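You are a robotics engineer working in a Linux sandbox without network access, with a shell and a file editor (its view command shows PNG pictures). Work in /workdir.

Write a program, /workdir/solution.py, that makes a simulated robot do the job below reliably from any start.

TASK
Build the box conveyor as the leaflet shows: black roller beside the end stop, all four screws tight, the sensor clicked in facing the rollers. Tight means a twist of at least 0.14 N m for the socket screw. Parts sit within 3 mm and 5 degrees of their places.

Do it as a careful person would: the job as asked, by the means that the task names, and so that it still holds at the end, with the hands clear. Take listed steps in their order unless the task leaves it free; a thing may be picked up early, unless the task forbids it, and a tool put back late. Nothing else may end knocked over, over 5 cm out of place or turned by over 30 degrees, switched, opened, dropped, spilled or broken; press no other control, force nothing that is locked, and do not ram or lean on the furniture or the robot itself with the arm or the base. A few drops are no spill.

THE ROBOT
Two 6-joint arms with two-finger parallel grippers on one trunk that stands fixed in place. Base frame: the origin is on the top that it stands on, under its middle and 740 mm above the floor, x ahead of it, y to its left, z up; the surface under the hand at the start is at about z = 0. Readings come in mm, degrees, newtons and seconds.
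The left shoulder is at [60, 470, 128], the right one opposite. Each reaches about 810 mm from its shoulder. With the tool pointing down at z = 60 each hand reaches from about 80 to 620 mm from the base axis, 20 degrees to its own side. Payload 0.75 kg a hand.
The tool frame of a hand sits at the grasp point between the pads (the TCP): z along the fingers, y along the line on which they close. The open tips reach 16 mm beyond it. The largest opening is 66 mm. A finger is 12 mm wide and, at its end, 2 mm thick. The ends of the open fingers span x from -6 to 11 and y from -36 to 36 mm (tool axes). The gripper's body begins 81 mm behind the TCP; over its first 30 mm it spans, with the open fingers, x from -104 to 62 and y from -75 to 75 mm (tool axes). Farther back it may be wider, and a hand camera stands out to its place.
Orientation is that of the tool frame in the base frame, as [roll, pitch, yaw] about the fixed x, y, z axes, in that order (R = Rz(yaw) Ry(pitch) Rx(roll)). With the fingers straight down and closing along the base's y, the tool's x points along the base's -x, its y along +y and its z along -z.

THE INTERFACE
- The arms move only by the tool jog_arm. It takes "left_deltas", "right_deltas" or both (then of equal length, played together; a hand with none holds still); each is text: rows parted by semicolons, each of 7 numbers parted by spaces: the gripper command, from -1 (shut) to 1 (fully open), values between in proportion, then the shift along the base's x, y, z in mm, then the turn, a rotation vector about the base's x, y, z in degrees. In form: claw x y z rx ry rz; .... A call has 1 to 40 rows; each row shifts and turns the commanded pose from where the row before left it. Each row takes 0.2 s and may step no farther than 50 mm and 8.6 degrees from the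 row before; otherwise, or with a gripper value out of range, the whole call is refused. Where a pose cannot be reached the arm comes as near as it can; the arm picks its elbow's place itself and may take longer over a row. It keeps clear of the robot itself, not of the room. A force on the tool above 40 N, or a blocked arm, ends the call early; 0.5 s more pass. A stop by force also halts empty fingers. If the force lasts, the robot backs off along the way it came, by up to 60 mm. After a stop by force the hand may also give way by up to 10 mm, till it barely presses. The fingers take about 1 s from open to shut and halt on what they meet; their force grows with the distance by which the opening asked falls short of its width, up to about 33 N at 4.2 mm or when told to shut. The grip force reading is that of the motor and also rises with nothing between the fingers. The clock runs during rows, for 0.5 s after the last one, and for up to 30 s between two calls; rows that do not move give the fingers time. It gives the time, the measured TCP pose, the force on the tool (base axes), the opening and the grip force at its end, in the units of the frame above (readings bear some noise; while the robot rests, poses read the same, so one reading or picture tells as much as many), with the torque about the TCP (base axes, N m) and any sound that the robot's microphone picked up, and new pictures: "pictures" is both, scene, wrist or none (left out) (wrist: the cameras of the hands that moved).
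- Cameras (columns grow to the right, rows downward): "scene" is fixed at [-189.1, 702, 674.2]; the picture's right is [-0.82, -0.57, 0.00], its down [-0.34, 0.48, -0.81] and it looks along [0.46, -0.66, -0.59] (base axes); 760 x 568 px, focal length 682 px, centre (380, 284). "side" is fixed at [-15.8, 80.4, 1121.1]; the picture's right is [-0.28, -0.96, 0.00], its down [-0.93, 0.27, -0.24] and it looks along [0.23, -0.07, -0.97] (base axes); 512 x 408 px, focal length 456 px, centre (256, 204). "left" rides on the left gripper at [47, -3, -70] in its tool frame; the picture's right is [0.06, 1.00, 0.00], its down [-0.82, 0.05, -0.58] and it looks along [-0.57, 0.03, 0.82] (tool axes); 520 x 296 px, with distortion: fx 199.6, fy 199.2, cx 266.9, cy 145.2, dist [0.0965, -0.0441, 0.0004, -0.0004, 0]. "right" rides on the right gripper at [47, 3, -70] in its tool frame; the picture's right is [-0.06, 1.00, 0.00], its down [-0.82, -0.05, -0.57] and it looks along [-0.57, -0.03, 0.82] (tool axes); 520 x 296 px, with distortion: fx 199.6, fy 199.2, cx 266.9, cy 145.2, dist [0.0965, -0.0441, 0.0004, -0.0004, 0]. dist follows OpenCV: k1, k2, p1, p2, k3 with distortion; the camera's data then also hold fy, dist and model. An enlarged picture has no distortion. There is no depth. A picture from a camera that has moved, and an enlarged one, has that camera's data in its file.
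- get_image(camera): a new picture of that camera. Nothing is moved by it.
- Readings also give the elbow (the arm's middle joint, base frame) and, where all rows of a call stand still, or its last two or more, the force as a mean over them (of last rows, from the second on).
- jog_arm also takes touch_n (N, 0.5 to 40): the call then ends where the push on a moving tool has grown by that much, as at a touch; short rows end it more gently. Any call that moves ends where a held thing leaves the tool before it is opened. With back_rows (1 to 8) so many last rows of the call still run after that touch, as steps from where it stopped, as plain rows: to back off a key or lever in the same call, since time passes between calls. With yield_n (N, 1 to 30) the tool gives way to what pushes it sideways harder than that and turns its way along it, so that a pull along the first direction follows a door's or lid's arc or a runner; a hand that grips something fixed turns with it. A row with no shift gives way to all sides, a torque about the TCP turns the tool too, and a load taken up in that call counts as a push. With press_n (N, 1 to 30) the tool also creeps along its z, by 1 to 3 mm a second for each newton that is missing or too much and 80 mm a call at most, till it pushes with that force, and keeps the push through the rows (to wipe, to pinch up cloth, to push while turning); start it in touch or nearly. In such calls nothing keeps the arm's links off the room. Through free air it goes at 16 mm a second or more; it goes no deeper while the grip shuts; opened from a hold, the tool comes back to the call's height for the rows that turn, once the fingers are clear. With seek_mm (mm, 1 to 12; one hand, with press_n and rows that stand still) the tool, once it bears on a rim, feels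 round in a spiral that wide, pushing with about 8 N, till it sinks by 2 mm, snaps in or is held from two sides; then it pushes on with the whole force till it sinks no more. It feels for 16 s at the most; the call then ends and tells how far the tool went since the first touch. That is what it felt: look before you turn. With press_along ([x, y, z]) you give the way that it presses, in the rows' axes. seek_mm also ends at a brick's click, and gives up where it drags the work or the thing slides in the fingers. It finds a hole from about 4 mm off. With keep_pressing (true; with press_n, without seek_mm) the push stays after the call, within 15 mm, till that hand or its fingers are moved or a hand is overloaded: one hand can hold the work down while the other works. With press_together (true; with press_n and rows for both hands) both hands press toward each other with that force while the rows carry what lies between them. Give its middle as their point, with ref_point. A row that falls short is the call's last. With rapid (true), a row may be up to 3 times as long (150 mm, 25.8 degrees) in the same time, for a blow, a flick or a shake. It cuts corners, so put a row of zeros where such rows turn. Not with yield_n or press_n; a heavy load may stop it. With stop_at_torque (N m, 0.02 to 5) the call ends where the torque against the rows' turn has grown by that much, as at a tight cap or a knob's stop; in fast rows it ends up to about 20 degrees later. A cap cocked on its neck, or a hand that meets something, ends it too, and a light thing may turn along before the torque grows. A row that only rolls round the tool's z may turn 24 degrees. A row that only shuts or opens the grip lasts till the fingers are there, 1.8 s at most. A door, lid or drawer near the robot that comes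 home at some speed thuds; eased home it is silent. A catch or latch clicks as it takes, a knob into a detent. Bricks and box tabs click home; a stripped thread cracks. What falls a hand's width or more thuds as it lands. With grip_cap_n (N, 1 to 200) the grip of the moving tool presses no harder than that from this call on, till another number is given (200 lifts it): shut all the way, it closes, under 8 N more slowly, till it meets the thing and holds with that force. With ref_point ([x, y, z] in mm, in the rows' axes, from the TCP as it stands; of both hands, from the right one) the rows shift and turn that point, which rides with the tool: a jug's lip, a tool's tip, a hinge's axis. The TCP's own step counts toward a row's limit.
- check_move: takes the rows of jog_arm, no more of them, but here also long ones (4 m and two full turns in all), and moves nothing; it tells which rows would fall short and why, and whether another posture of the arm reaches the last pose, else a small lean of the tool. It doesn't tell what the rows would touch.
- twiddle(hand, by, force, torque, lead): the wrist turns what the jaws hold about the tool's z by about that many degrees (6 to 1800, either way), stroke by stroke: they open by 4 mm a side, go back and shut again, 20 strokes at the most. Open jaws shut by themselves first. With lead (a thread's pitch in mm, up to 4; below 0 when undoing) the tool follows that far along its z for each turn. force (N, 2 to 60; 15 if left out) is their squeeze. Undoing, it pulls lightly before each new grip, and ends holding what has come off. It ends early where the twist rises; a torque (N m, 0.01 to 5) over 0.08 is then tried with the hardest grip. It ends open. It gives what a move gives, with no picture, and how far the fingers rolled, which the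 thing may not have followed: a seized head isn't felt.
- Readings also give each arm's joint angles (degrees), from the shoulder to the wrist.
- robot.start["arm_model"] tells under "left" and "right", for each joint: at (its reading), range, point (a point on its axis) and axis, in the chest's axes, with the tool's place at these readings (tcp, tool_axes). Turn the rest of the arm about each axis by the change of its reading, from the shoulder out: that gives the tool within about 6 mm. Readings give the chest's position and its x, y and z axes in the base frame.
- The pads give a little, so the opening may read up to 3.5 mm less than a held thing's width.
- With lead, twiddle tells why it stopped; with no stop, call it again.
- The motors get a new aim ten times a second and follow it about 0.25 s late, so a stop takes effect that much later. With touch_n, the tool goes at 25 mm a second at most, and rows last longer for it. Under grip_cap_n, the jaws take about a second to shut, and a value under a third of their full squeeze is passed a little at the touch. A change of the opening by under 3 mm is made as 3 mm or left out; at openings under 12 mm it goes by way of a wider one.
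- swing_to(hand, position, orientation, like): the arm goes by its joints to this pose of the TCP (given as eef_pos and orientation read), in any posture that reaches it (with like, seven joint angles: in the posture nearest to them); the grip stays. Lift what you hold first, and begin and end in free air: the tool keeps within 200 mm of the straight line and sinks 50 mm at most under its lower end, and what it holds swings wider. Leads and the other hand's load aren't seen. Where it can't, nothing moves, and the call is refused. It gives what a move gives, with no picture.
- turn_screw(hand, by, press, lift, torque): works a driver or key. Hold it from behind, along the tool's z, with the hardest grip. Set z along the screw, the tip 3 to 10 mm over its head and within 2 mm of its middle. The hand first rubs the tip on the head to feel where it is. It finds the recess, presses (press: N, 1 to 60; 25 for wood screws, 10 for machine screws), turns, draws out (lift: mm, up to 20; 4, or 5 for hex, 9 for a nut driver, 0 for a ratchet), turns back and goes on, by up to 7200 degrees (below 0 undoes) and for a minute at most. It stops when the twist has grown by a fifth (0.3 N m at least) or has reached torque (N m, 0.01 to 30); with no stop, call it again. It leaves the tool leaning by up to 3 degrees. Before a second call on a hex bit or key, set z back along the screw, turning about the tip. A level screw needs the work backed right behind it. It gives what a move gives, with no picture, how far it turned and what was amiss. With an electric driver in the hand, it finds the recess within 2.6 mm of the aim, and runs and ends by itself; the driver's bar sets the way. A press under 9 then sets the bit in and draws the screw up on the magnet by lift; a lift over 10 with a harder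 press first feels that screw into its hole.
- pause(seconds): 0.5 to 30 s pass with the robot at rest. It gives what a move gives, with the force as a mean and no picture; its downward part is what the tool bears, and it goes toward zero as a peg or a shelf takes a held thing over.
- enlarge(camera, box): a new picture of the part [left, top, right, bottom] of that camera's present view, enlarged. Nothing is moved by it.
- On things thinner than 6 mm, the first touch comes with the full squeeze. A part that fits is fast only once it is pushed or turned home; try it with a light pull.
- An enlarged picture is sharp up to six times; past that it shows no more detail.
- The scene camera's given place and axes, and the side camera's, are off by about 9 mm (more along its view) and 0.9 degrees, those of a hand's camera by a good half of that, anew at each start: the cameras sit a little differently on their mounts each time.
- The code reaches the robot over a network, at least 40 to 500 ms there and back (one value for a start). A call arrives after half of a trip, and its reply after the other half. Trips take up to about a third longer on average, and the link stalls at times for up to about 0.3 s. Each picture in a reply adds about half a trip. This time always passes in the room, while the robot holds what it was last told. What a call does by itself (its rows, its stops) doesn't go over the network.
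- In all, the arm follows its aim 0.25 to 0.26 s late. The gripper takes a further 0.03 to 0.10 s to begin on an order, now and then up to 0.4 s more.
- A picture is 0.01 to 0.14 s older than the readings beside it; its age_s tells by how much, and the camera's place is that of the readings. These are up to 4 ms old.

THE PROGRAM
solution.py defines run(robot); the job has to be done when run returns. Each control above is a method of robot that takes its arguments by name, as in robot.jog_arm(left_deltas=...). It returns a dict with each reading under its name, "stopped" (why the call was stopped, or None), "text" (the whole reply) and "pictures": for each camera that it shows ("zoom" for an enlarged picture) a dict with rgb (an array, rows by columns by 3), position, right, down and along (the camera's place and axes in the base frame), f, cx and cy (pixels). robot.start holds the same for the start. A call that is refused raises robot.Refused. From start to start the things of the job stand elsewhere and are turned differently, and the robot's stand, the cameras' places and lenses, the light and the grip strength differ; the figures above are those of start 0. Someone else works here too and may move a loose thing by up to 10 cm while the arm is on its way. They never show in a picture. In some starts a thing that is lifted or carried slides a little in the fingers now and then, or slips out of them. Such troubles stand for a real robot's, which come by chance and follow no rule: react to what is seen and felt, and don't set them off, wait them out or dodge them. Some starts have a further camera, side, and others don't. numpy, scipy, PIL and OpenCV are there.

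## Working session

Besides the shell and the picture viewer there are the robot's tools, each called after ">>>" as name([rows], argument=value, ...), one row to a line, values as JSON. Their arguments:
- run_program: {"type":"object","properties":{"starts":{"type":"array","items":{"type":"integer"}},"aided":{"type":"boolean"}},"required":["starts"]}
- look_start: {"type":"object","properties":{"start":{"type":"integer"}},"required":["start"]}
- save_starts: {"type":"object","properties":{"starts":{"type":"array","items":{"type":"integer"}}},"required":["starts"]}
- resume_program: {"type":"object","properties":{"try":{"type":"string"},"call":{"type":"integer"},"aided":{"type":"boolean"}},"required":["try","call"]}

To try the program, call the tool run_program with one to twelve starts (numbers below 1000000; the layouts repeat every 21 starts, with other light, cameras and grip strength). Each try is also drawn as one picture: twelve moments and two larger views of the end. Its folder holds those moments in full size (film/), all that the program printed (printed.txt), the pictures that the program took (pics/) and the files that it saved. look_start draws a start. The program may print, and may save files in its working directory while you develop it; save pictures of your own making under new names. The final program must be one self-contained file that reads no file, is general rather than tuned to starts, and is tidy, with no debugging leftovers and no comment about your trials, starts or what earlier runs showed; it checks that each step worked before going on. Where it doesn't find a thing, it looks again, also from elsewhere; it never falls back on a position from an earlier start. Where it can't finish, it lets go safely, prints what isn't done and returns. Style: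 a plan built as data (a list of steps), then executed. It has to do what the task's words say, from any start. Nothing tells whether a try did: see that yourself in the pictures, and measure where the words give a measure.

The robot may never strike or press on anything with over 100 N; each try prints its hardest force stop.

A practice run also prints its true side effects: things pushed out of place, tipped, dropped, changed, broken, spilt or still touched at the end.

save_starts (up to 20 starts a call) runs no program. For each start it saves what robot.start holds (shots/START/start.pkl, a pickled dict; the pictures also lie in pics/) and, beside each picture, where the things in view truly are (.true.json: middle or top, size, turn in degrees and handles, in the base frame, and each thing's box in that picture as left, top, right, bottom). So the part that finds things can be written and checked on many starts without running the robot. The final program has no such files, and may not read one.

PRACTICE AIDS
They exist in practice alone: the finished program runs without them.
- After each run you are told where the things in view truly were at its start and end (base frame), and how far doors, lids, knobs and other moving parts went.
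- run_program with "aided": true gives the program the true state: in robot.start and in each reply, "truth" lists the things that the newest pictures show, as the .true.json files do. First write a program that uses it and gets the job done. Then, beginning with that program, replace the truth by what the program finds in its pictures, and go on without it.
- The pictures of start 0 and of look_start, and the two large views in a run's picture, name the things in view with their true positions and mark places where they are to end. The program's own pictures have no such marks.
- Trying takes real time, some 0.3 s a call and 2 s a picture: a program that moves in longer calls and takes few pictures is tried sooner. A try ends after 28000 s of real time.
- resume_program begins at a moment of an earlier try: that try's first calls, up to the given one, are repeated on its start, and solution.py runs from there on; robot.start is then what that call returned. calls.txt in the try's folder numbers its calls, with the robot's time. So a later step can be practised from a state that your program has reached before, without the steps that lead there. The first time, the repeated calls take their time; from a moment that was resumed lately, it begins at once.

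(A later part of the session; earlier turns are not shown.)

```bash
cd /workdir && cat head.py src/a_geom.py src/b_shape.py src/c_view.py
```

```text
"""Builds the box conveyor: finds the parts with the hand cameras, then works through PLAN and checks every step."""
import re
from itertools import product

import cv2
import numpy as np
from scipy.linalg import block_diag
from scipy.spatial.transform import Rotation

RAD = np.pi / 180
X, Y, Z = np.eye(3)


# ---------------------------------------------------------------- poses


def rot(vector):
    """Rotation matrix of a rotation vector in degrees."""
    return cv2.Rodrigues(np.radians(np.asarray(vector, float)))[0]


def rotvec(matrix):
    return Rotation.from_matrix(matrix).as_rotvec(degrees=True)


def pose(place=(0, 0, 0), axes=None):
    T = np.eye(4)
    T[:3, 3] = place
    if axes is not None:
        T[:3, :3] = axes
    return T


def shift(x=0.0, y=0.0, z=0.0):
    return pose((x, y, z))


def turn(x=0.0, y=0.0, z=0.0):
    return pose(axes=rot((x, y, z)))


def inv(T):
    return pose(-T[:3, :3].T @ T[:3, 3], T[:3, :3].T)


def apply(T, points):
    return np.asarray(points, float) @ T[:3, :3].T + T[:3, 3]


def unit(v):
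    return np.asarray(v, float) / (np.linalg.norm(v, axis=-1, keepdims=True) + 1e-12)


def twist(d):
    """The pose of a small step: three shifts in mm, three turns in degrees."""
    return pose(d[:3], rot(d[3:]))


def untwist(T):
    return np.r_[T[:3, 3], rotvec(T[:3, :3])]


def gap_to(T, goal):
    """Shift and turn, in base axes, that take pose T to the goal."""
    return np.r_[goal[:3, 3] - T[:3, 3], rotvec(goal[:3, :3] @ T[:3, :3].T)]


def moved(T, d):
    return pose(T[:3, 3] + d[:3], rot(d[3:]) @ T[:3, :3])


def raised(T, dz):
    return shift(z=dz) @ T


def adjoint(T):
    """Carries a step given in T's own axes over to the axes that T is given in."""
    A = np.zeros((6, 6))
    A[:3, :3] = A[3:, 3:] = T[:3, :3]
    A[:3, 3:] = np.cross(T[:3, 3], T[:3, :3].T).T * RAD
    return A


def heading(v):
    return float(np.degrees(np.arctan2(v[1], v[0])))


def wrap(angle, period=360.0):
    return (angle + period / 2) % period - period / 2


def ramp(values, low, high):
    return np.clip((values - low) / (high - low), 0, 1)


def spread(*sigmas):
    return np.diag(np.square(np.asarray(sigmas, float)))
# ---------------------------------------------------------------- shapes


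def rectangle(xs, ys):
    (x0, x1), (y0, y1) = sorted(xs), sorted(ys)
    return [(x0, y0), (x1, y0), (x1, y1), (x0, y1)]


class Shape:
    """Convex solids, the edges that they may show in a picture, and by how many mm their outline may seem to swell."""

    def __init__(self, fuzz=0.12):
        self.solids, self.rows, self.fuzz = [], [], fuzz

    def edge(self, a, b, normal_1, normal_2, crease=True, weight=1.0):
        self.rows.append(np.r_[a, b, normal_1, normal_2, float(crease), weight])

    def ring(self, centre, radius, normal=(0, 0, 1), weight=1.0, sides=16):
        """The rim of a hole in a face."""
        n = unit(normal)
        a = unit(np.cross(n, (0.6, 0.8, 0.0) if abs(n[2]) > 0.5 else (0, 0, 1)))
        angles = np.arange(sides + 1) * 2 * np.pi / sides
        rim = centre + radius * 1.013 * (np.outer(np.cos(angles), a) + np.outer(np.sin(angles), np.cross(n, a)))
        for p, q in zip(rim, rim[1:]):
            self.edge(p, q, n, n, weight=weight)
        return self

    def prism(self, outline, low, high, T=np.eye(4), weight=1.0, creases=True, upper=None):
        """A convex outline (anticlockwise) drawn out along z; it may taper to an upper outline."""
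        foot, top = (apply(T, np.c_[o, np.full(len(o), z)]) for o, z in ((outline, low), (outline if upper is None else upper, high)))
        normals, up = unit(np.cross(np.roll(foot, -1, 0) - foot, top - foot)), T[:3, 2]
        planes = np.vstack([np.c_[normals, -(normals * foot).sum(1)], np.r_[up, -up @ top[0]], np.r_[-up, up @ foot[0]]])
        self.solids.append((planes, np.vstack([foot, top])))
        for i in range(len(foot) if weight else 0):
            j = (i + 1) % len(foot)
            self.edge(foot[i], top[i], normals[i - 1], normals[i], creases and normals[i - 1] @ normals[i] < 0.5, weight)
            self.edge(top[i], top[j], up, normals[i], creases, weight)
            self.edge(foot[i], foot[j], -up, normals[i], creases, weight)
        return self

    def box(self, xs, ys, zs, corner=0.0, **how):
        (x0, x1), (y0, y1), c = sorted(xs), sorted(ys), corner
        outline = rectangle(xs, ys)
        if c:
            centres = [(x0 + c, y0 + c), (x1 - c, y0 + c), (x1 - c, y1 - c), (x0 + c, y1 - c)]
            outline = [(x + c * np.cos(a), y + c * np.sin(a)) for k, (x, y) in enumerate(centres)
                       for a in np.radians(180 + 90 * k + np.array([0, 30, 60, 90]))]
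        return self.prism(outline, *zs, **how)

    def cylinder(self, radius, low, high, sides=24, **how):
        angles = np.arange(sides) * 2 * np.pi / sides
        radius = radius * 2 / (1 + np.cos(np.pi / sides))
        return self.prism(radius * np.c_[np.cos(angles), np.sin(angles)], low, high, **how)

    def join(self, other, T, edges=True):
        """Takes in another shape at a pose."""
        self.solids += other.placed(T)
        for row in other.rows if edges else ():
            self.rows.append(np.r_[apply(T, row[:6].reshape(2, 3)).ravel(), (row[6:12].reshape(2, 3) @ T[:3, :3].T).ravel(), row[12:]])
        return self

    def placed(self, T):
        """The solids (planes and corners) at a pose."""
        back = inv(T)
        return [(planes @ back, apply(T, corners)) for planes, corners in self.solids]

    def outline(self, view, T, spacing):
        """Points on the edges that face the camera: places, directions, weights, outward normals."""
        rows = np.array(self.rows)
        eye = apply(inv(T), view.T[:3, 3])
        sight = unit(eye - (rows[:, 0:3] + rows[:, 3:6]) / 2)
        first, second = (sight * rows[:, 6:9]).sum(1), (sight * rows[:, 9:12]).sum(1)
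        rim = (first > 0) != (second > 0)
        rows[:, 13] *= np.where(rim, 1.0, rows[:, 12] * ramp(np.minimum(first, second), 0.03, 0.2))
        rows, rim = rows[rows[:, 13] > 0], rim[rows[:, 13] > 0]
        a, b = rows[:, 0:3], rows[:, 3:6]
        length = np.linalg.norm(b - a, axis=1)
        along = unit(b - a)
        nearest = a + along * np.clip(((eye - a) * along).sum(1), 0, length)[:, None]
        pixels = length * view.f / np.maximum(np.linalg.norm(nearest - eye, axis=1), 30)
        counts = np.clip(np.ceil(pixels / spacing), 1, 200).astype(int)
        index = np.repeat(np.arange(len(rows)), counts)
        part = (np.arange(len(index)) - np.repeat(np.cumsum(counts) - counts, counts) + 0.5) / counts[index]
        points = a[index] + (b - a)[index] * part[:, None]
        steps = ((b - a) / counts[:, None])[index]
        outward = (rows[:, 6:9] + rows[:, 9:12]) * rim[:, None]
        return points, steps, rows[index, 13], outward[index]


def hidden(eye, points, solids, slack=1.0):
    """Which of the points lie behind one of the solids, seen from the eye."""
    rays = points - eye
    length = np.linalg.norm(rays, axis=1)
    result = np.zeros(len(points), bool)
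    for planes, corners in solids:
        middle = corners.mean(0)
        radius = np.linalg.norm(corners - middle, axis=1).max()
        towards = middle - eye
        reach = rays @ towards / length
        near = np.flatnonzero(~result & (towards @ towards - reach ** 2 < radius ** 2) & (reach - radius < length))
        if not len(near):
            continue
        start = planes[:, :3] @ eye + planes[:, 3] + 0.12
        rate = rays[near] @ planes[:, :3].T
        cross = -start / np.where(np.abs(rate) < 1e-9, 1e-9, rate)
        enter = np.where(rate < 0, cross, 0.0).max(1)
        leave = np.where(rate >= 0, cross, 1.0).min(1)
        result[near] = (enter < leave) & (enter < 1 - slack / length[near])
    return result


def clearances(centres, radii, solids, far=20.0):
    """For each set of balls, how far it stays from each of the solids (at most far)."""
    result = np.full((len(centres), len(solids)), far)
    radii = np.broadcast_to(radii, centres.shape[:2])
    low, high = (centres - radii[..., None] - far).min(1), (centres + radii[..., None] + far).max(1)
    for k, (planes, corners) in enumerate(solids):
        near = ((high > corners.min(0)) & (low < corners.max(0))).all(1)
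        if near.any():
            distance = (centres[near] @ planes[:, :3].T + planes[:, 3]).max(2) - radii[near]
            result[near, k] = np.minimum(distance.min(1), far)
    return result
# ---------------------------------------------------------------- pictures


def disc(radius):
    return cv2.getStructuringElement(cv2.MORPH_ELLIPSE, (2 * int(radius) + 1,) * 2)


def camera_pose(picture):
    axes = np.c_[picture["right"], picture["down"], picture["along"]]
    return pose(picture["position"], Rotation.from_matrix(axes).as_matrix())


def shrunk(picture, f):
    """The picture with a focal length of at most f pixels."""
    k = min(f / picture["f"], 1.0)
    rgb = cv2.resize(picture["rgb"], None, fx=k, fy=k, interpolation=cv2.INTER_AREA)
    return dict(picture, rgb=rgb, **{name: k * picture[name] for name in ("f", "cx", "cy")})


class View:
    """A picture without distortion, and the pose of its camera."""

    def __init__(self, picture, T=None, gains=1.0):
        self.rgb = (picture["rgb"] * gains).astype(np.float32)
        self.f = float(picture["f"])
        self.centre = np.array([picture["cx"], picture["cy"]], float) - 0.5
        self.size = np.array(self.rgb.shape[1::-1])
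        self.T = camera_pose(picture) if T is None else T
        self.blind = np.zeros(self.rgb.shape[:2], bool)
        self.layers = {}

    def project(self, points):
        p = apply(inv(self.T), points)
        return self.centre + self.f * p[..., :2] / np.maximum(p[..., 2:], 1.0)

    def rays(self, pixels):
        flat = (np.asarray(pixels, float) - self.centre) / self.f
        return np.concatenate([flat, np.ones(flat.shape[:-1] + (1,))], -1) @ self.T[:3, :3].T

    def on_level(self, pixels, z):
        rays = self.rays(pixels)
        return self.T[:3, 3] + rays * ((z - self.T[2, 3]) / np.minimum(rays[..., 2:], -1e-3))

    def shows(self, pixels, margin=0, covered=False):
        inside = ((pixels >= margin) & (pixels <= self.size - 1 - margin)).all(-1)
        column, row = np.moveaxis(np.clip(np.round(pixels), 0, self.size - 1).astype(int), -1, 0)
        return inside & ~(self.blind | covered)[row, column]

    def silhouette(self, solids, grow=0):
        mask = np.zeros(self.blind.shape, np.uint8)
        back = inv(self.T)
        for _, corners in solids:
            depth = apply(back, corners)[:, 2]
            ahead, behind = corners[depth > 8], corners[depth <= 8]
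            part = (depth[depth > 8, None] - 8) / (depth[depth > 8, None] - depth[depth <= 8])
            cut = ahead[:, None] + part[..., None] * (behind - ahead[:, None])
            if len(ahead):
                pixels = np.round(self.project(np.vstack([ahead, cut.reshape(-1, 3)])) * 4).astype(np.int32)
                cv2.fillConvexPoly(mask, cv2.convexHull(pixels), 1, shift=2)
        return cv2.dilate(mask, disc(grow)) > 0

    def layer(self, name):
        if name not in self.layers:
            self.layers[name] = LAYERS[name](self).astype(np.float32)
        return self.layers[name]

    def sample(self, name, pixels):
        p = pixels.astype(np.float32)
        return cv2.remap(self.layer(name), p[..., 0], p[..., 1], cv2.INTER_LINEAR, borderMode=cv2.BORDER_REPLICATE)


def plain_layer(view):
    """Brightness and two colour differences, scaled so that a clear edge is a step of about one."""
    r, g, b = np.moveaxis(np.sqrt(cv2.GaussianBlur(view.rgb, (0, 0), 0.6) + 8), -1, 0)
    return np.dstack([(r + g + b) / 3, 1.2 * (r - g), 0.9 * (b - (r + g) / 2)]) / 1.5


def dark_layer(view):
    return -np.sqrt(np.minimum(cv2.GaussianBlur(view.rgb.mean(2), (0, 0), 0.7), 100) + 4) / 1.1


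def hues_layer(view):
    return cv2.cvtColor(cv2.GaussianBlur(view.rgb, (0, 0), 0.8) + 6, cv2.COLOR_RGB2HSV)


def tint(hue, width, paleness):
    """A layer that is 1 where the picture has this hue."""
    def layer(view):
        h, s, _ = np.moveaxis(view.layer("hues"), -1, 0)
        return ramp(np.abs(wrap(h - hue)), 1.3 * width, 0.7 * width) * ramp(s, 0.7 * paleness, 1.3 * paleness)
    return layer


def grey_layer(view):
    _, s, v = np.moveaxis(view.layer("hues"), -1, 0)
    return ramp(s, 0.3, 0.16) * (1 - view.layer("table")) * ramp(v, 45, 65)


def black_layer(view):
    v = view.layer("hues")[..., 2]
    return np.maximum(ramp(v, 45, 30), ramp(v, 100, 75) * (1 - view.layer("table")) * (1 - view.layer("wood")) * (1 - view.layer("blue")))


def closed(values, radius):
    return cv2.morphologyEx(values, cv2.MORPH_CLOSE, np.ones((2 * int(radius) + 1,) * 2, np.uint8))


def speck_layer(view):
    """What is nearly black, a glint on that, or a small gap in wood."""
    v, dull = view.layer("hues")[..., 2], 1 - view.layer("table")
    wood, black = view.layer("wood") * ramp(v, 60, 90), ramp(v, 68, 34)
    gaps = np.maximum(closed(wood, view.f / 20) - wood, closed(black, view.f / 60))
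    return np.maximum(black, gaps * dull * ramp(v, 190, 150))


LAYERS = {"plain": plain_layer, "dark": dark_layer, "hues": hues_layer, "grey": grey_layer, "black": black_layer, "speck": speck_layer,
          "table": tint(145, 45, 0.11), "blue": tint(220, 25, 0.3), "yellow": tint(47, 9, 0.5), "wood": tint(30, 14, 0.3),
          "orange": tint(20, 9, 0.5)}
TABLE_COLOUR = np.array([89.0, 115.0, 99.0])


def white_balance(pictures):
    """Gains that give the table top its proper green."""
    rgb = np.vstack([cv2.blur(p["rgb"], (3, 3)).reshape(-1, 3) for p in pictures]).astype(float)
    r, g, b = rgb.T
    green = (g > 1.12 * r + 3) & (g > 0.98 * b) & (g > 35)
    return TABLE_COLOUR / np.median(rgb[green], 0) if green.sum() > 500 else np.ones(3)


class Marks:
    """The steps in a picture that lie across the edges of a shape, near where these are expected."""

    def __init__(self, view, shape, T, reach, blockers, layer, spacing=4.0):
        self.view = view
        points, steps, weights, outward = shape.outline(view, T, spacing)
        world = apply(T, points)
        pixels = view.project(world)
        keep = view.shows(pixels, 3) & (apply(inv(view.T), world)[:, 2] > 15)
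        keep[keep] = ~hidden(view.T[:3, 3], world[keep], shape.placed(T) + list(blockers))
        self.points, world, pixels = points[keep], world[keep], pixels[keep]
        along = view.project(world + steps[keep] @ T[:3, :3].T) - pixels
        self.weights = weights[keep] * np.minimum(np.linalg.norm(along, axis=1) / spacing, 1.0)
        along = unit(along)
        self.normals = np.c_[along[:, 1], -along[:, 0]]
        side = ((view.project(world + 0.1 * outward[keep] @ T[:3, :3].T) - pixels) * self.normals).sum(1)
        self.normals[side < 0] *= -1
        self.pixels, self.rim = pixels, np.abs(side) > 1e-9
        self.offsets = self.strengths = np.zeros((len(pixels), 1))
        if len(pixels):
            self.search(along, reach, layer)

    def search(self, along, reach, layer):
        steps = np.arange(-reach - 2, reach + 3)
        line = self.pixels[:, None] + steps[:, None] * self.normals[:, None]
        values = sum(self.view.sample(layer, line + k * along[:, None]) for k in (-1.3, 0, 1.3)) / 3
        slope = values[:, :-2] - values[:, 2:]
        if slope.ndim == 3:
            slope = np.linalg.norm(slope, axis=2)
        else:
            slope = np.where(self.rim[:, None], np.maximum(slope, 0), np.abs(slope))
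        left, middle, right = slope[:, :-2], slope[:, 1:-1], slope[:, 2:]
        peak = (middle > left) & (middle >= right) & self.view.shows(line[:, 2:-2], 1)
        offsets = steps[2:-2] + 0.5 * (left - right) / np.minimum(left - 2 * middle + right, -1e-6) * peak
        strengths = peak * middle ** 2 / (middle ** 2 + 0.4 ** 2)
        best = np.argsort(-strengths, axis=1)[:, :5]
        self.offsets, self.strengths = np.take_along_axis(offsets, best, 1), np.take_along_axis(strengths, best, 1)

    def misses(self, T):
        """How far each step lies from its edge, and how that edge moves with the pose and with a swelling of the outline."""
        C = inv(self.view.T) @ T
        p = apply(C, self.points)
        z = np.maximum(p[:, 2:], 1.0)
        pixels = self.view.centre + self.view.f * p[:, :2] / z
        pull = (np.c_[self.normals, -(self.normals * p[:, :2]).sum(1) / z[:, 0]] * self.view.f / z) @ C[:3, :3]
        now = ((pixels - self.pixels) * self.normals).sum(1)
        swell = self.rim * self.view.f / z[:, 0]
        return self.offsets - now[:, None], np.c_[pull, np.cross(self.points, pull) * RAD, swell, swell * np.clip(self.points[:, 0] / 50, -1, 1)]


class Fit:
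    """The pose of a shape that agrees best with the edges in some pictures and with a guess."""

    def __init__(self, shape, views, guess, cover, blockers=(), layer="plain", widths=(6, 3, 1.5, 0.9), start=None):
        self.T, self.support, self.count = guess if start is None else start, 0.0, 0.0
        prior = np.linalg.inv(cover)
        self.information = np.zeros((6, 6))
        for width in widths:
            marks = [Marks(v, shape, self.T, int(3 * width + 2), blockers, layer) for v in views]
            self.marks = [m for m in marks if len(m.points)]
            for _ in range(6):
                self.information, pull, self.support, self.count = self.equations(width, shape.fuzz * max(width, 1))
                step = np.linalg.solve(self.information + prior, pull - prior @ untwist(inv(guess) @ self.T))
                self.T = self.T @ twist(step)
                if np.abs(step).max() < 0.01:
                    break
        self.surprise = untwist(inv(guess) @ self.T) @ prior @ untwist(inv(guess) @ self.T)
        self.share, self.score = self.support / max(self.count, 1e-6), self.support - 0.55 * self.count

    def equations(self, width, fuzz):
        information, pull, support, count = np.zeros((6, 6)), np.zeros(6), 0.0, 0.0
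        for marks in self.marks:
            miss, J = marks.misses(self.T)
            belief = marks.strengths * np.exp(-0.5 * (miss / width) ** 2)
            total = belief.sum(1)
            weight = marks.weights * total / (total + 0.12)
            mean = (belief * miss).sum(1) / (total + 1e-9)
            trust = weight / (0.8 + 0.6 * width ** 2)
            A, b = J.T @ (J * trust[:, None]), J.T @ (trust * mean)
            swelling = A[:6, 6:] @ np.linalg.inv(A[6:, 6:] + np.eye(2) / fuzz ** 2)
            information += A[:6, :6] - swelling @ A[6:, :6]
            pull += b[:6] - swelling @ b[6:]
            support += weight.sum()
            count += marks.weights.sum()
        return information, pull, support, count
```

```bash
cd /workdir && cat src/d_links.py src/e_belief.py src/f_parts.py
```

```text
# ---------------------------------------------------------------- the links of an arm

JOINT_AXES = np.array([Z, Y, Y, Z, Y, Z])
JOINT_RANGES = np.array([(-165, 165), (-60, 77), (36, 139), (-125, 125), (14, 120), (-168, 168)], float)


class Links:
    """Kinematics in these joints: swing, lean from upright, elbow bend, forearm roll, wrist bend, tool roll."""

    def __init__(self, model, chest):
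        points = np.array(model["point"], float) + chest
        self.shoulder = points[1]
        self.upper, self.fore = np.linalg.norm(points[3] - points[1]), np.linalg.norm(points[5] - points[3])
        self.hand = np.linalg.norm(model["tcp"] + chest - points[5])

    def chain(self, q):
        """The pose of every joint (it turns about its axis in JOINT_AXES), and of the tool."""
        offsets = [self.shoulder, 0, self.upper * Z, self.fore * Z, 0, 0]
        T, frames = np.eye(4), []
        for offset, axis, angle in zip(offsets, JOINT_AXES, q):
            T = T @ pose(offset, rot(axis * angle))
            frames.append(T)
        return np.array(frames), T @ shift(z=self.hand)

    def levers(self, frames, tool):
        """The axes of the joints, and the lever of a weight at the tool about each of them, in half metres."""
        axes = np.einsum("jab,jb->ja", frames[:, :3, :3], JOINT_AXES)
        return axes, (np.cross(tool[:3, 3] - frames[:, :3, 3], -Z) * axes).sum(1) / 500

    def elbows(self, q):
        return self.shoulder + self.upper * Rotation.from_euler("ZY", q[:, :2], degrees=True).apply(Z)

    def tools(self, q):
        """The tool's poses for many sets of joint angles."""
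        forearm = Rotation.from_euler("ZY", np.c_[q[:, 0], q[:, 1] + q[:, 2]], degrees=True)
        T = np.tile(np.eye(4), (len(q), 1, 1))
        T[:, :3, :3] = (forearm * Rotation.from_euler("ZYZ", q[:, 3:], degrees=True)).as_matrix()
        T[:, :3, 3] = self.elbows(q) + self.fore * forearm.apply(Z) + self.hand * T[:, :3, 2]
        return T

    def joints(self, T):
        """Joint angles for one tool pose or many; the elbow is straight where a pose is too far."""
        x, y, z = np.moveaxis(T[..., :3, 3] - self.hand * T[..., :3, 2] - self.shoulder, -1, 0)
        swing, span = np.arctan2(y, x), np.sqrt(x * x + y * y + z * z)
        bend = np.arccos(np.clip((span ** 2 - self.upper ** 2 - self.fore ** 2) / (2 * self.upper * self.fore), -1, 1))
        lean = np.arctan2(np.hypot(x, y), z) - np.arctan2(self.fore * np.sin(bend), self.upper + self.fore * np.cos(bend))
        c, s, cp, sp = np.cos(swing), np.sin(swing), np.cos(lean + bend), np.sin(lean + bend)
        forearm = np.stack([np.stack(row, -1) for row in ((c * cp, s * cp, -sp), (-s, c, 0 * c), (c * sp, s * sp, cp))], -2)
        W = forearm @ T[..., :3, :3]
        wrist = [np.arctan2(W[..., 1, 2], W[..., 0, 2]), np.arccos(np.clip(W[..., 2, 2], -1, 1)), np.arctan2(W[..., 2, 1], -W[..., 2, 0])]
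        return np.degrees(np.stack([swing, lean, bend] + wrist, -1))

    def drawn_in(self, T, share):
        """The pose at the same height, within reach, and by that share nearer to an easy distance from the shoulder."""
        wrist = T[:3, 3] - self.hand * T[:3, 2] - self.shoulder
        out = np.hypot(*wrist[:2])
        wanted = min(out + share * (330 - out), np.sqrt(max(575 ** 2 - wrist[2] ** 2, 200 ** 2)))
        return shift(*wrist[:2] * (wanted / out - 1)) @ T


def hand_balls(gap):
    """Balls (centre and radius, tool axes) that stand for the gripper; on the fingers they are mere points."""
    balls = [(x, 0, z, r) for x, z, r in ((50, -78, 12), (50, -96, 17), (28, -94, 18), (-45, -108, 27), (-75, -110, 28),
                                          (-100, -114, 30), (0, -135, 46), (0, -175, 46), (0, -215, 46))]
    balls += [(-8, y, -96, 25) for y in (-42, -21, 0, 21, 42)]
    for side in (1, -1):
        balls += [(x, side * (gap / 2 + y), z, 0) for x in (-27, -13, 1, 15, 29) for y in (3.5, 25) for z in (-46, -62, -78)]
        balls += [(-5, side * (gap / 2 + 26), -95, 19)]
        for up in (0, 2.5, 5, 8, 12, 16, 21, 26, 32, 39, 47):
            balls += [(x, side * (gap / 2 + y), 16 - up, 0) for x in np.linspace(-3.2 - 0.285 * up, 8 + 0.225 * up, 3)
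                      for y in (0.065 * up, 2 + 0.36 * up)]
    return np.array(balls, float)
# ---------------------------------------------------------------- what the readings miss


class Belief:
    """One Kalman filter for the errors of both arms and for the poses of all things."""

    def __init__(self):
        self.members, self.cover = [], np.zeros((0, 0))

    def slots(self, member):
        first = sum(m.size for m in self.members[:self.members.index(member)])
        return slice(first, first + member.size)

    def add(self, member, cover):
        self.drop(member)
        self.members.append(member)
        self.cover = block_diag(self.cover, cover)

    def drop(self, member):
        if member in self.members:
            self.cover = np.delete(np.delete(self.cover, self.slots(member), 0), self.slots(member), 1)
            self.members.remove(member)

    def fade(self, member, keep, noise):
        at = self.slots(member)
        self.cover[at] *= keep[:, None]
        self.cover[:, at] *= keep
        self.cover[at, at] += noise

    def learn(self, H, information, pull):
        """Takes in a measurement of H times the errors, given in information form."""
        soften = np.linalg.inv(4 * np.eye(6) + information @ spread(0.08, 0.08, 0.08, 0.03, 0.03, 0.03))
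        information, pull, across = soften @ information, soften @ pull, self.cover @ H.T
        gain = across @ np.linalg.inv(np.eye(6) + information @ H @ across)
        for member in self.members:
            member.adjust(gain[self.slots(member)] @ pull)
        self.cover -= gain @ information @ across.T
        self.cover = (self.cover + self.cover.T) / 2


class Calibration:
    """The errors of one arm: a step at each joint, sag, and a part that holds only near the present pose."""

    NEARBY = np.array([0.4, 0.4, 0.4, 0.12, 0.12, 0.12])
    size = 46

    def __init__(self, links, belief):
        self.links, self.belief = links, belief
        sigmas = [np.r_[1.5, 1.5, 1.5, 0.5 + 1.8 * axis] for axis in JOINT_AXES]
        belief.add(self, spread(*np.ravel(sigmas), 1, 1, 1, 1, *self.NEARBY))
        self.x, self.last = np.zeros(self.size), np.eye(4)

    def adjust(self, step):
        self.x += step

    def model(self, reading):
        """The true pose of the tool, and how it depends on the errors (in the tool's axes)."""
        frames, tool = self.links.chain(self.links.joints(reading))
        levers = self.links.levers(frames, tool)[1]
        sag = np.r_[0, self.x[36:40] * levers[1:5], 0]
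        T, before, bent = np.eye(4), np.eye(4), []
        for j, frame in enumerate(frames):
            T = T @ inv(before) @ frame @ turn(*JOINT_AXES[j] * sag[j]) @ twist(self.x[6 * j:6 * j + 6])
            before = frame
            bent.append(T)
        T = T @ inv(before) @ reading @ twist(self.x[40:])
        steps = [adjoint(inv(T) @ frame) for frame in bent]
        return T, np.hstack(steps + [steps[j][:, 3:] @ JOINT_AXES[j][:, None] * levers[j] for j in range(1, 5)] + [np.eye(6)])

    def true(self, reading):
        return self.model(reading)[0]

    def reading_for(self, goal):
        reading = goal
        for _ in range(5):
            reading = reading @ inv(self.true(reading)) @ goal
        return reading

    def offsets(self):
        """About how much each joint's true angle exceeds its reading."""
        return (self.x[:36].reshape(6, 6)[:, 3:] * JOINT_AXES).sum(1)

    def travel(self, reading):
        """Forgets the part that holds only near by, as far as the tool has moved on."""
        way = gap_to(self.last, reading)
        keep = np.exp(-np.linalg.norm(way[:3]) / 200 - np.linalg.norm(way[3:]) / 50)
        self.x[40:] *= keep
        self.belief.fade(self, np.r_[np.ones(40), np.full(6, keep)], spread(*np.zeros(40), *self.NEARBY) * (1 - keep ** 2))
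        self.last = reading
# ---------------------------------------------------------------- the kit
# The frame's x runs towards the end stop, its y towards the sensor socket; its origin lies between the four screws.

WALL_TOP, END_WALL_TOP, SOCKET_TOP, FLOOR = 50.0, 39.8, 55.8, 5.8
SLOTS = np.arange(-150.0, 151.0, 50.0)
RAIL_LINE, SCREW_AT, PIN_AT = 68.9, 125.0, 75.0
SOCKET, END_WALL = (25.0, 98.0), 190.1
LENS, ALONG_X = np.array([0, -13.4, 10]), turn(y=90)


def frame_wall(shape, side):
    """One of the two long walls: notches for the axles, pins and screw holes for a rail."""
    inner, back, outer = side * np.array([53.9, 61.85, 82.05])
    first, last, top, low, bevel = -177.8, 199.9, WALL_TOP, WALL_TOP - 14, WALL_TOP - 2
    shape.box((first, last), (inner, outer), (0, low), weight=0).box((first, last), (back, outer), (0, top), weight=0)
    shape.edge((first, outer, top), (last, outer, top), Z, side * Y)
    shape.edge((first, outer, 0), (last, outer, 0), -Z, side * Y, weight=0.2)
    shape.edge((first, inner, FLOOR), (180.2, inner, FLOOR), Z, -side * Y, weight=0.2)
    shape.edge((first, inner, FLOOR), (first, inner, top), -X, -side * Y, weight=0.5)
    for x, normal in ((first, -X), (last, X)):
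        shape.edge((x, outer, top), (x, inner, top), Z, normal)
        shape.edge((x, outer, 0), (x, outer, top), normal, side * Y, weight=0.5)
    for a, b in zip(np.r_[first, SLOTS + 6.2], np.r_[SLOTS - 6.2, last]):
        shape.box((a, b), (inner, back), (0, top), weight=0)
        shape.box((max(a - 1.8, first), min(b + 1.8, last)), (inner, back), (0, bevel), weight=0)
        shape.edge((a, inner, top), (b, inner, top), Z, -side * Y)
    for x in SLOTS:
        for k in (1, -1):
            slope = unit((-k, 0, 1))
            shape.edge((x + k * 6.2, inner, top), (x + k * 6.2, back, top), Z, slope)
            shape.edge((x + k * 4.4, inner, bevel), (x + k * 4.4, back, bevel), slope, -k * X)
            shape.edge((x + k * 4.4, inner, bevel), (x + k * 4.4, inner, low), -side * Y, -k * X)
        shape.edge((x - 4.4, inner, low), (x + 4.4, inner, low), Z, -side * Y)
        shape.edge((x - 6.2, back, top), (x + 6.2, back, top), Z, -side * Y)
    for k in (1, -1):
        shape.ring((k * SCREW_AT, side * RAIL_LINE, top), 4.2).ring((k * SCREW_AT, side * 30, 7.5), 4, weight=0.5)
        shape.cylinder(2.85, top, top + 8.3, 12, T=shift(k * PIN_AT, side * RAIL_LINE), creases=False)


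def frame_shape():
    shape = Shape(0.05)
    for side in (1, -1):
        frame_wall(shape, side)
        shape.cylinder(3.75, END_WALL_TOP, END_WALL_TOP + 17, 12, T=shift(END_WALL, side * 30), creases=False)
        x = END_WALL + side * 9.85
        shape.edge((x, -53.9, END_WALL_TOP), (x, 53.9, END_WALL_TOP), Z, side * X)
    shape.box((180.25, 199.9), (-53.9, 53.9), (0, END_WALL_TOP), weight=0).box((-177.8, 199.9), (-54, 54), (0, FLOOR), weight=0)
    shape.edge((-177.8, -53.9, FLOOR), (-177.8, 53.9, FLOOR), Z, -X, weight=0.5)
    shape.box((-18, 18), (-15.9, 15.9), (WALL_TOP - 14, SOCKET_TOP), T=shift(*SOCKET))
    mouth = np.c_[np.add(rectangle((-12.4, 12.4), (-10.9, 10.9)), SOCKET), np.full(4, SOCKET_TOP)]
    for a, b in zip(mouth, np.roll(mouth, -1, 0)):
        shape.edge(a, b, Z, Z)
    return shape


def frame_kind(seated=()):
    """The frame with the parts of these steps on it."""
    bulk = Shape().box((-178, 200), (54, 82), (0, WALL_TOP)).box((-178, 200), (-54, -82), (0, WALL_TOP))
    bulk.box((180, 200), (-54, 54), (0, END_WALL_TOP)).box((-178, 200), (-54, 54), (0, FLOOR))
    bulk.box((-18, 18), (-16, 16), (WALL_TOP - 14, SOCKET_TOP), T=shift(*SOCKET))
    for k, side in product((1, -1), (1, -1)):
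        bulk.box((-3, 3), (-3, 3), (0, WALL_TOP + 8.5), T=shift(k * PIN_AT, side * RAIL_LINE))
    bulk.box((-4, 4), (-34, 34), (0, END_WALL_TOP + 17), T=shift(END_WALL))
    shape = frame_shape()
    for step in seated:
        bulk.join(step.kind.bulk, step.seat)
        if step.kind.length > 60:
            shape.join(step.kind.shape, step.seat, step.kind not in ROLLERS)
    return Kind("frame", shape, "plain", [], (40, 40, 0.2, 0.05, 0.05, 10), bulk=bulk)


def finger_shape(gap):
    shape = Shape()
    for side in (1, -1):
        base, root, tip = (side * (gap / 2 + np.array(ys)) for ys in ((3.5, 25), (3.4, 18.6), (0.35, 2.0)))
        shape.prism(rectangle((-16, 18.1), root), -31, 16, upper=rectangle((-2.6, 7.5), tip), creases=False)
        shape.prism(rectangle((-27, 29), base), -48, -31, upper=rectangle((-18, 20), root), weight=0)
        shape.box((-27, 29), base, (-80, -48), weight=0)
    return shape


def roller_shape(fuzz):
    shape = Shape(fuzz).cylinder(13.9, -51.6, 51.6, T=ALONG_X, creases=False)
    return shape.cylinder(3.8, 51, 61, 12, T=ALONG_X, weight=2).cylinder(3.8, -61, -51, 12, T=ALONG_X, weight=2)


def bar_shape(length, width, height, holes):
    shape = Shape().box((-length / 2, length / 2), (-width / 2, width / 2), (-height / 2, height / 2), 2.5)
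    for (x, radius), k, face in product(holes, (1, -1), (Z, -Z)):
        shape.ring(k * x * X + face * height / 2, radius, face, 2.5)
    return shape


def sensor_shape():
    shape = Shape().box((-12, 12), (-10, 10), (-20, 20), 1.5).cylinder(6.7, 10, 12.7, 16, T=shift(z=10) @ turn(x=90), creases=False, weight=2)
    return shape.ring(LENS, 4.3, -Y)


def rest_shape(length):
    shape, ends = Shape(), (-length / 2, length / 2)
    return shape.box(ends, (-68, 68), (0, 6)).box(ends, (54, 64.4), (6, 27), weight=0.5).box(ends, (-54, -64.4), (6, 27), weight=0.5)


class Kind:
    """A kind of thing: its shape, its colour, the poses in which it may lie and how far these may be off."""

    def __init__(self, name, shape, layer, rests, sway, count=1, bulk=None, symmetry=180):
        self.name, self.shape, self.layer, self.rests, self.count = name, shape, layer, rests, count
        self.bulk, self.cover, self.symmetry = bulk or shape, spread(*sway), symmetry
        corners = np.vstack([c for _, c in self.bulk.solids])
        low, high = corners.min(0), corners.max(0)
        self.length, along = (high - low).max(), np.eye(3)[(high - low).argmax()]
        self.radius = np.sort(high - low)[1] / 2
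        self.spine = (low + high) / 2 + np.outer(np.linspace(-1, 1, 3 + int(self.length / 20)), along) * (self.length / 2 - 0.6 * self.radius)
        self.holds, self.turns, self.skews = [], [np.eye(4)], []

    def lowest(self, T):
        return min(corners[:, 2].min() for _, corners in self.shape.placed(T))

    def flat(self, T):
        """The nearest pose in which it lies flat on the table."""
        options = []
        for rest, turned in product(self.rests, self.turns):
            axis = np.cross((T @ turned)[:3, :3] @ rest[2, :3], Z)
            if (T @ turned)[2, :3] @ rest[2, :3] > 0:
                options.append((np.linalg.norm(axis), pose(T[:3, 3], rot(axis / RAD) @ T[:3, :3])))
        level = min(options, key=lambda option: option[0], default=(0, T))[1]
        return raised(level, -self.lowest(level))

    def lookalikes(self, T):
        """The poses that have about the same footprint as this one."""
        if self.name == "sensor":
            flips = [T @ turn(y=over) @ turn(z=roll) for over in (0, 180) for roll in (0, 90, 180, 270)]
            return [T] + [self.flat(each) if abs(self.lowest(T)) < 5 else each for each in flips[1:]]
        angles = {"screw holder": (0, 180), "roller rest": (0, 90), "screw": (0, 180)}.get(self.name, (0,))
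        slips = (0, 10, -10) if self.length > 130 else (0,)
        return [pose(T[:3, 3], rot(angle * Z) @ T[:3, :3]) @ shift(slip) for angle in angles for slip in slips]


FLAT = (6, 6, 1.5, 0.4, 0.4, 3)
LEAFLET = Kind("leaflet", Shape().box((-206, 206), (0, 2), (0, 300), T=turn(x=-28)), "plain", [], (25, 15, 2, 0.5, 0.5, 4),
               bulk=Shape().prism([(0, 0), (170, 0), (170, 270), (143, 270)], -208, 208, T=pose(axes=np.c_[Y, Z, X])))
HOLDER = Kind("screw holder", Shape().box((-98, 98), (-34, 34), (0, 6)).box((-98, 53), (-18, 18), (6, 16), weight=0.5)
              .box((53, 98), (-18, 18), (6, 42), weight=0.5).cylinder(3, 42, 60, 8, T=shift(77.5), weight=0)
              .cylinder(14.3, 60, 126, 12, T=shift(77.5), creases=False, weight=0.5), "wood", [np.eye(4)], FLAT, symmetry=360)
ROLLER_RESTS = tuple(Kind("roller rest", rest_shape(length), "wood", [np.eye(4)], FLAT) for length in (188, 140))
RAIL_REST = Kind("rail rest", Shape().box((-92, 92), (-8.5, 8.5), (0, 4)).box((92, 108), (-46, 46), (0, 12))
                 .box((-108, -92), (-46, 46), (0, 12)), "wood", [np.eye(4)], FLAT)
STEEL_ROLLER = Kind("steel roller", roller_shape(1.0), "grey", [shift(z=19)], (4, 4, 2, 0.01, 3, 4), 6)
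BLACK_ROLLER = Kind("black roller", roller_shape(0.25), "black", [shift(z=19)], (4, 4, 3, 0.01, 3, 4))
RAIL = Kind("rail", bar_shape(340, 26, 14, ((PIN_AT, 3.2), (SCREW_AT, 4.5))), "blue", [shift(z=14)], (8, 6, 6, 6, 2, 3), 2)
END_STOP = Kind("end stop", bar_shape(100, 20, 32, ((30, 4.2),)), "yellow", [shift(z=16)], (6, 6, 3, 3, 3, 6))
SENSOR = Kind("sensor", sensor_shape(), "orange", [shift(z=12.5) @ turn(x=82), shift(z=20), shift(z=10) @ turn(x=-90),
                                                   shift(z=12) @ turn(y=90), shift(z=12) @ turn(y=-90), shift(z=20) @ turn(x=180)],
              (4, 4, 4, 4, 6, 5), bulk=Shape().box((-12, 12), (-13, 13), (-20, 20)))
SCREW = Kind("screw", Shape().cylinder(6.5, 6, 14, 16, creases=False).cylinder(3.6, -13.2, 6, 12, creases=False).ring(14 * Z, 3.75),
             "speck", [shift(z=5.5) @ turn(x=81), shift(z=18)], (4, 3, 3, 8, 12, 0.01), 4, symmetry=360)
LARGE = (RAIL, STEEL_ROLLER, BLACK_ROLLER, END_STOP, SENSOR, HOLDER, RAIL_REST, *ROLLER_RESTS)
ROLLERS = (STEEL_ROLLER, BLACK_ROLLER)
PARTS = (STEEL_ROLLER, BLACK_ROLLER, RAIL, SCREW, END_STOP, SENSOR)


def fitting(kind, above, entry, play, *ends):
    """How a part goes in: the heights over its seat where it is clear of the frame and where it enters,
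    how far it may seem off when it is home, and the regions to look at."""
    kind.above, kind.entry, kind.play = above, entry, play
    kind.ends = [np.array(list(product(*ranges)), float) for ranges in ends]


for roller in ROLLERS:
    fitting(roller, 24, 13.8, 5.0, ((42, 70), (-16, 16), (8, 30)), ((-42, -70), (-16, 16), (8, 30)))
fitting(RAIL, 8.5, 8.3, 3.0, ((60, 135), (-16, 16), (-7, 20)), ((-60, -135), (-16, 16), (-7, 20)))
fitting(SCREW, 14, 14, 3.5, ((-12, 12), (-12, 12), (0, 40)))
fitting(END_STOP, 17, 17, 3.0, ((20, 55), (-14, 14), (-16, 30)), ((-20, -55), (-14, 14), (-16, 30)))
fitting(SENSOR, 9, 8.8, 4.0, ((-18, 18), (-16, 16), (-5, 36)))
```

```bash
cd /workdir && cat src/g_eye.py src/h_arm.py
```

```text
# ---------------------------------------------------------------- a hand's camera


class Eye:
    """Turns a hand camera's pictures into views whose poses are corrected for the errors of arm and mount."""

    def __init__(self, calibration, mount):
        self.calibration = calibration
        self.nominal = self.mount = mount
        self.gains = np.ones(3)

    def tune(self, pictures, gap):
        """Finds the colour cast, and the camera's true place from where the open fingers appear."""
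        self.gains = white_balance(pictures)
        views = [View(p, self.nominal, self.gains) for p in pictures]
        A = adjoint(self.nominal)
        cover = A @ spread(4, 4, 4, 0.35, 0.35, 0.35) @ A.T
        wide = [v for v in views if v.f < 300]
        for view in wide:
            view.blind[200:] = True
        starts = [self.nominal @ shift(x, y) @ inv(self.nominal) for x, y in ((0, 0), (6, 0), (-6, 0), (0, 6), (0, -6))]
        fits = [Fit(finger_shape(gap), wide, T, 2 * cover, layer="dark", widths=(12, 6, 3, 1.5)) for T in starts]
        fit = Fit(finger_shape(gap), views, np.eye(4), cover, layer="dark", widths=(3, 2, 1.2), start=max(fits, key=lambda f: f.support).T)
        self.mount = inv(fit.T) @ self.nominal
        return fit.share

    def view(self, picture, gap):
        view = View(picture, self.mount, self.gains)
        view.blind = view.silhouette(finger_shape(gap).placed(np.eye(4)), 1.5 + view.f / 150)
        view.eye, view.reading = self, camera_pose(picture) @ inv(self.nominal)
        return self.correct(view)

    def correct(self, view):
        view.tool = self.calibration.true(view.reading)
        view.T = view.tool @ self.mount
        return view


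class Chart:
    """A colour layer of several views, laid out on a level plane; what the solids hide counts as not seen."""

    def __init__(self, views, layer, z, cell, solids=(), box=(20, 680, -720, 720)):
        xs, ys = np.arange(box[0], box[1], cell), np.arange(box[2], box[3], cell)
        self.cell = cell
        self.points = np.stack(np.meshgrid(xs, ys, [z], indexing="ij"), -1)[:, :, 0].astype(float)
        above = [(None, np.maximum(corners, (-np.inf, -np.inf, z))) for _, corners in solids if corners[:, 2].max() > z]
        total, weights = np.zeros(self.points.shape[:2]), np.zeros(self.points.shape[:2])
        for view in views:
            pixels, rays = view.project(self.points), self.points - view.T[:3, 3]
            weight = view.shows(pixels, 1, view.silhouette(above, 2)) * (rays @ view.T[:3, 2] > 20) * (9e4 / (rays ** 2).sum(-1)) ** 2
            total += weight * view.sample(layer, pixels)
            weights += weight
        self.seen = weights > 0.03
        self.values = total / np.maximum(weights, 1e-9) * self.seen

    def largest_patch(self):
        count, labels, stats, _ = cv2.connectedComponentsWithStats(cv2.erode((self.values > 0.5).astype(np.uint8), disc(1)))
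        if count < 2:
            raise Trouble("the table or the leaflet is not in sight")
        return self.points[labels == 1 + stats[1:, cv2.CC_STAT_AREA].argmax()]

    def cells(self, points):
        return np.round((np.asarray(points)[..., 1::-1] - self.points[0, 0, 1::-1]) / self.cell).astype(np.int32)

    def confine(self, outline, solids):
        """Clears the colour outside an outline and under the solids."""
        mask = cv2.fillConvexPoly(np.zeros(self.seen.shape, np.uint8), self.cells(outline), 1)
        for _, corners in solids:
            cv2.fillConvexPoly(mask, cv2.convexHull(self.cells(corners)), 0)
        mask = cv2.erode(mask, disc(8 / self.cell)) > 0
        self.values, self.seen = self.values * mask, self.seen | ~mask
        return self

    def footprint(self, solids, reach):
        size = 2 * reach + 1
        mask = np.zeros((5 * size,) * 2, np.float32)
        for _, corners in solids:
            cv2.fillConvexPoly(mask, cv2.convexHull(np.round(5 * (corners[:, 1::-1] * 0.95 / self.cell + reach) + 2).astype(np.int32)), 1)
        return cv2.resize(mask, (size, size), interpolation=cv2.INTER_AREA)

    def matches(self, kind, rest, least, most):
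        """Poses at which the footprint of a kind is most filled with the colour, and most free of it around."""
        border, reach = disc(max(8, kind.length / 20) / self.cell), int((0.7 * kind.length + 12) / self.cell)
        signed = ((2 * self.values - 1) * self.seen).astype(np.float32)
        best, yaws = np.full(signed.shape, -1.0), np.zeros(signed.shape)
        for yaw in np.arange(0, kind.symmetry, np.clip(900 / kind.length, 3, 15)):
            inside = self.footprint(kind.bulk.placed(turn(z=yaw) @ rest), reach)
            around = cv2.dilate(inside, border) - cv2.dilate(inside, disc(1))
            score = cv2.filter2D(signed, -1, 0.6 * inside / inside.sum() - 0.4 * around / around.sum(), borderType=cv2.BORDER_CONSTANT)
            yaws[score > best] = yaw
            best = np.maximum(best, score)
        found = []
        while len(found) < most and best.max() > least:
            at = np.unravel_index(best.argmax(), best.shape)
            found.append((best[at], shift(*self.points[at][:2]) @ turn(z=yaws[at]) @ rest))
            for point in apply(found[-1][1], kind.spine):
                best[np.linalg.norm(self.points[..., :2] - point[:2], axis=-1) < max(1.3 * kind.radius, 16)] = -1
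        return found
# ---------------------------------------------------------------- moving an arm

NO_MOVE = np.array([0.03, 0.04, 0.06, 0.1, 0.1, 0.12])
WIDEST = 66.0
STIFFNESS = np.array([2.7, 2.7, 2.7, 0.4, 0.4, 0.4])  # N m per degree


class Trouble(Exception):
    """A move or a check went wrong; the step is to be tried anew."""


class Drive:
    """Keeps track of the commanded pose, and learns by how much a command must lead each joint against friction and sag."""

    FRICTION, UNDER_LOAD, SAG = (0.16, 0.35, 0.3, 0.15, 0.27, 0.2), (0, 0.87, 0.3, 0, 0, 0), (0, -1.45, -0.6, 0, -0.8, 0)
    NEARBY, LOST = 0.17, spread(5, 5, 8, 1.0, 1.0, 0.6)

    def __init__(self, links, q):
        self.links, self.x = links, np.r_[self.FRICTION, self.UNDER_LOAD, self.SAG, np.zeros(6)]
        self.cover = spread(*np.repeat((0.06, 0.08, 0.2, self.NEARBY, 0), 6))
        self.restart(q)

    def restart(self, q):
        """The robot has set the commanded pose by itself, somewhere near these joint angles."""
        self.aim = self.links.chain(q + self.lead(q, np.zeros(6)))[1]
        self.cover[24:] = self.cover[:, 24:] = 0
        self.cover[24:, 24:] = self.LOST

    def terms(self, q, signs):
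        levers = self.links.levers(*self.links.chain(q))[1]
        return np.hstack([np.diag(signs), np.diag(signs * np.abs(levers)), np.diag(levers), np.eye(6)])

    def lead(self, q, signs):
        return self.terms(q, signs) @ self.x

    def travel(self, degrees):
        keep = np.r_[np.ones(18), np.full(6, 0.93 * np.exp(-degrees / 40)), np.ones(6)]
        self.x *= keep[:24]
        self.cover = self.cover * np.outer(keep, keep) + np.diag(1 - keep ** 2) * self.NEARBY ** 2

    def learn(self, q, signs):
        """Takes in where the joints have come to rest after moving freely in these directions."""
        frames, tool = self.links.chain(q)
        axes = self.links.levers(frames, tool)[0]
        J = np.vstack([np.cross(axes, tool[:3, 3] - frames[:, :3, 3]).T * RAD, tool[:3, :3].T @ axes.T])
        H = np.c_[self.terms(q, signs), -np.linalg.pinv(J, 1e-3)][signs != 0]
        miss = (self.links.joints(self.aim) - q - self.lead(q, signs))[signs != 0]
        self.cover[24:, 24:] += self.LOST * (np.abs(miss[:3]).max() > 1.0)
        gain = self.cover @ H.T @ np.linalg.inv(H @ self.cover @ H.T + np.diag(0.08 ** 2 + (miss / 4) ** 2))
        step, self.cover = gain @ miss, self.cover - gain @ H @ self.cover
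        self.x, self.aim = self.x + step[:24], shift(*step[24:27]) @ self.aim @ turn(*step[27:])


class Arm:
    """One arm. Goals are true poses of the tool."""

    def __init__(self, robot, side, belief, sounds):
        self.robot, self.side, self.sign, self.sounds = robot, side, 1 if side == "left" else -1, sounds
        self.links = Links(robot.start["arm_model"][side], np.array(robot.start["chest position"]))
        self.calibration = Calibration(self.links, belief)
        self.take(robot.start)
        self.eye = Eye(self.calibration, inv(self.reading) @ camera_pose(robot.start["pictures"][side]))
        self.drive, self.opening = Drive(self.links, self.q), WIDEST
        self.part = self.hold = self.taken = self.origin = self.spot = None
        self.misses = 0

    def take(self, reply):
        axes = Rotation.from_euler("xyz", reply[self.side + "_orientation"], degrees=True).as_matrix()
        self.reading = pose(reply[self.side + "_eef_pos"], axes)
        self.q, self.gap = self.links.joints(self.reading), reply[self.side + "_finger_gap"]
        return reply

    def listen(self, reply):
        self.sounds += re.findall("[a-z]+", str(reply.get("heard", "")))
        return reply

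    @property
    def tool(self):
        return self.calibration.true(self.reading)

    def joints_for(self, goal):
        return self.links.joints(self.calibration.reading_for(goal))

    def picture(self, box=(0, 0, 520, 296)):
        return self.listen(self.robot.enlarge(camera=self.side, box=[int(v) for v in box]))["pictures"]["zoom"]

    def jog(self, steps):
        claw = 2 * self.opening / WIDEST - 1
        rows = ";".join(" ".join(f"{v:.4f}" for v in (claw, *step)) for step in steps)
        return self.take(self.listen(self.robot.jog_arm(**{self.side + "_deltas": rows}, pictures="none")))

    def play(self, steps, aim):
        reply, self.drive.aim = self.jog(steps), aim
        if reply["stopped"] or "out of reach" in reply["text"]:
            self.drive.restart(self.q)
            raise Trouble(f"the {self.side} arm was stopped: {reply['stopped'] or 'out of reach'}")
        return reply

    def command(self, path, pace):
        """Plays commanded joint angles, cut into rows of at most pace mm."""
        rows = [self.links.joints(self.drive.aim)]
        for q in path:
            way = gap_to(*self.links.tools(np.array([rows[-1], q])))
            turning = max(np.linalg.norm(way[3:]), np.abs(q - rows[-1]).max())
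            rows += list(np.linspace(rows[-1], q, 1 + int(np.ceil(max(np.linalg.norm(way[:3]) / pace, turning / 6.5, 1))))[1:])
        poses = [self.drive.aim]
        for T in self.links.tools(np.array(rows[1:])):
            way = gap_to(poses[-1], T)
            count = int(max(np.linalg.norm(way[:3]) / 48, np.linalg.norm(way[3:]) / 8.3)) + 1
            poses += [moved(poses[-1], way * k / count) for k in range(1, count + 1)]
        for first in range(0, len(poses) - 1, 40):
            reply = self.play([gap_to(a, b) for a, b in zip(poses[first:], poses[first + 1:first + 41])], poses[:first + 41][-1])
        return reply

    def follow(self, joints, pace=28.0, free=True):
        """Moves the joints through waypoints; a tool that is not free pushes by what it falls short."""
        drive, before, path = self.drive, self.q, []
        drive.travel(np.abs(joints[-1] - before).max())
        lead = self.links.joints(drive.aim) - before
        for q in joints:
            signs = np.sign(q - before) * (np.abs(q - before) > NO_MOVE)
            q = np.where(signs != 0, q, before)
            low, high = drive.lead(q, -np.ones(6)), drive.lead(q, np.ones(6))
            new = np.where(signs > 0, high, np.where(signs < 0, low, np.clip(lead, low, high)))
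            if np.abs(new - lead).max() > 0.5:
                path.append(before + lead + 0.8 * (new - lead))
            path.append(q + new)
            before, lead = q, new
        reply = self.command(path, pace)
        if free and signs.any():
            drive.learn(self.q, signs)
        return reply

    def slide(self, goal, pace=14.0, free=True):
        """Moves the tool in a straight line."""
        start = self.tool
        way = gap_to(start, goal)
        count = int(np.linalg.norm(way[:3]) / pace) + 1
        return self.follow([self.joints_for(moved(start, way * k / count)) for k in range(1, count + 1)], free=free)

    def settle(self, goal, tolerance=0.6, tries=5):
        """Corrects the tool's pose till it is near enough, and tells how far off it stays."""
        for left in range(tries, -1, -1):
            miss = gap_to(self.tool, goal)
            off = max(np.linalg.norm(miss[:3]), np.linalg.norm(miss[3:]))
            if off < tolerance or not left:
                return off
            self.slide(goal)

    def relax(self):
        """Takes the command back to where the joints push neither way."""
        self.command([self.q + self.drive.lead(self.q, np.zeros(6))], 28.0)

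    def push(self, q, force):
        """Leads each joint from these angles by just so much that the blocked tool pushes straight down, with about that force."""
        torques = self.links.levers(*self.links.chain(q))[1] * force / 2
        self.command([q + self.drive.lead(q, np.sign(torques) * (np.abs(torques) > 0.1)) + torques / STIFFNESS], 4.0)

    def roll(self, degrees):
        """Turns the tool about its own axis, and tells the twist that it then exerts."""
        count = int(abs(degrees) / 20) + 1
        reply = self.play([np.r_[0, 0, 0, self.drive.aim[:3, 2] * degrees / count]] * count, self.drive.aim @ turn(z=degrees))
        return -self.reading[:3, 2] @ reply[self.side + "_wrist_torque"]

    def open(self, opening):
        self.opening = float(np.clip(opening, 0, WIDEST))
        self.jog(np.zeros((1, 6)))

    def load(self):
        """The pose of the part in the hand."""
        return self.tool @ inv(self.hold.T)
```

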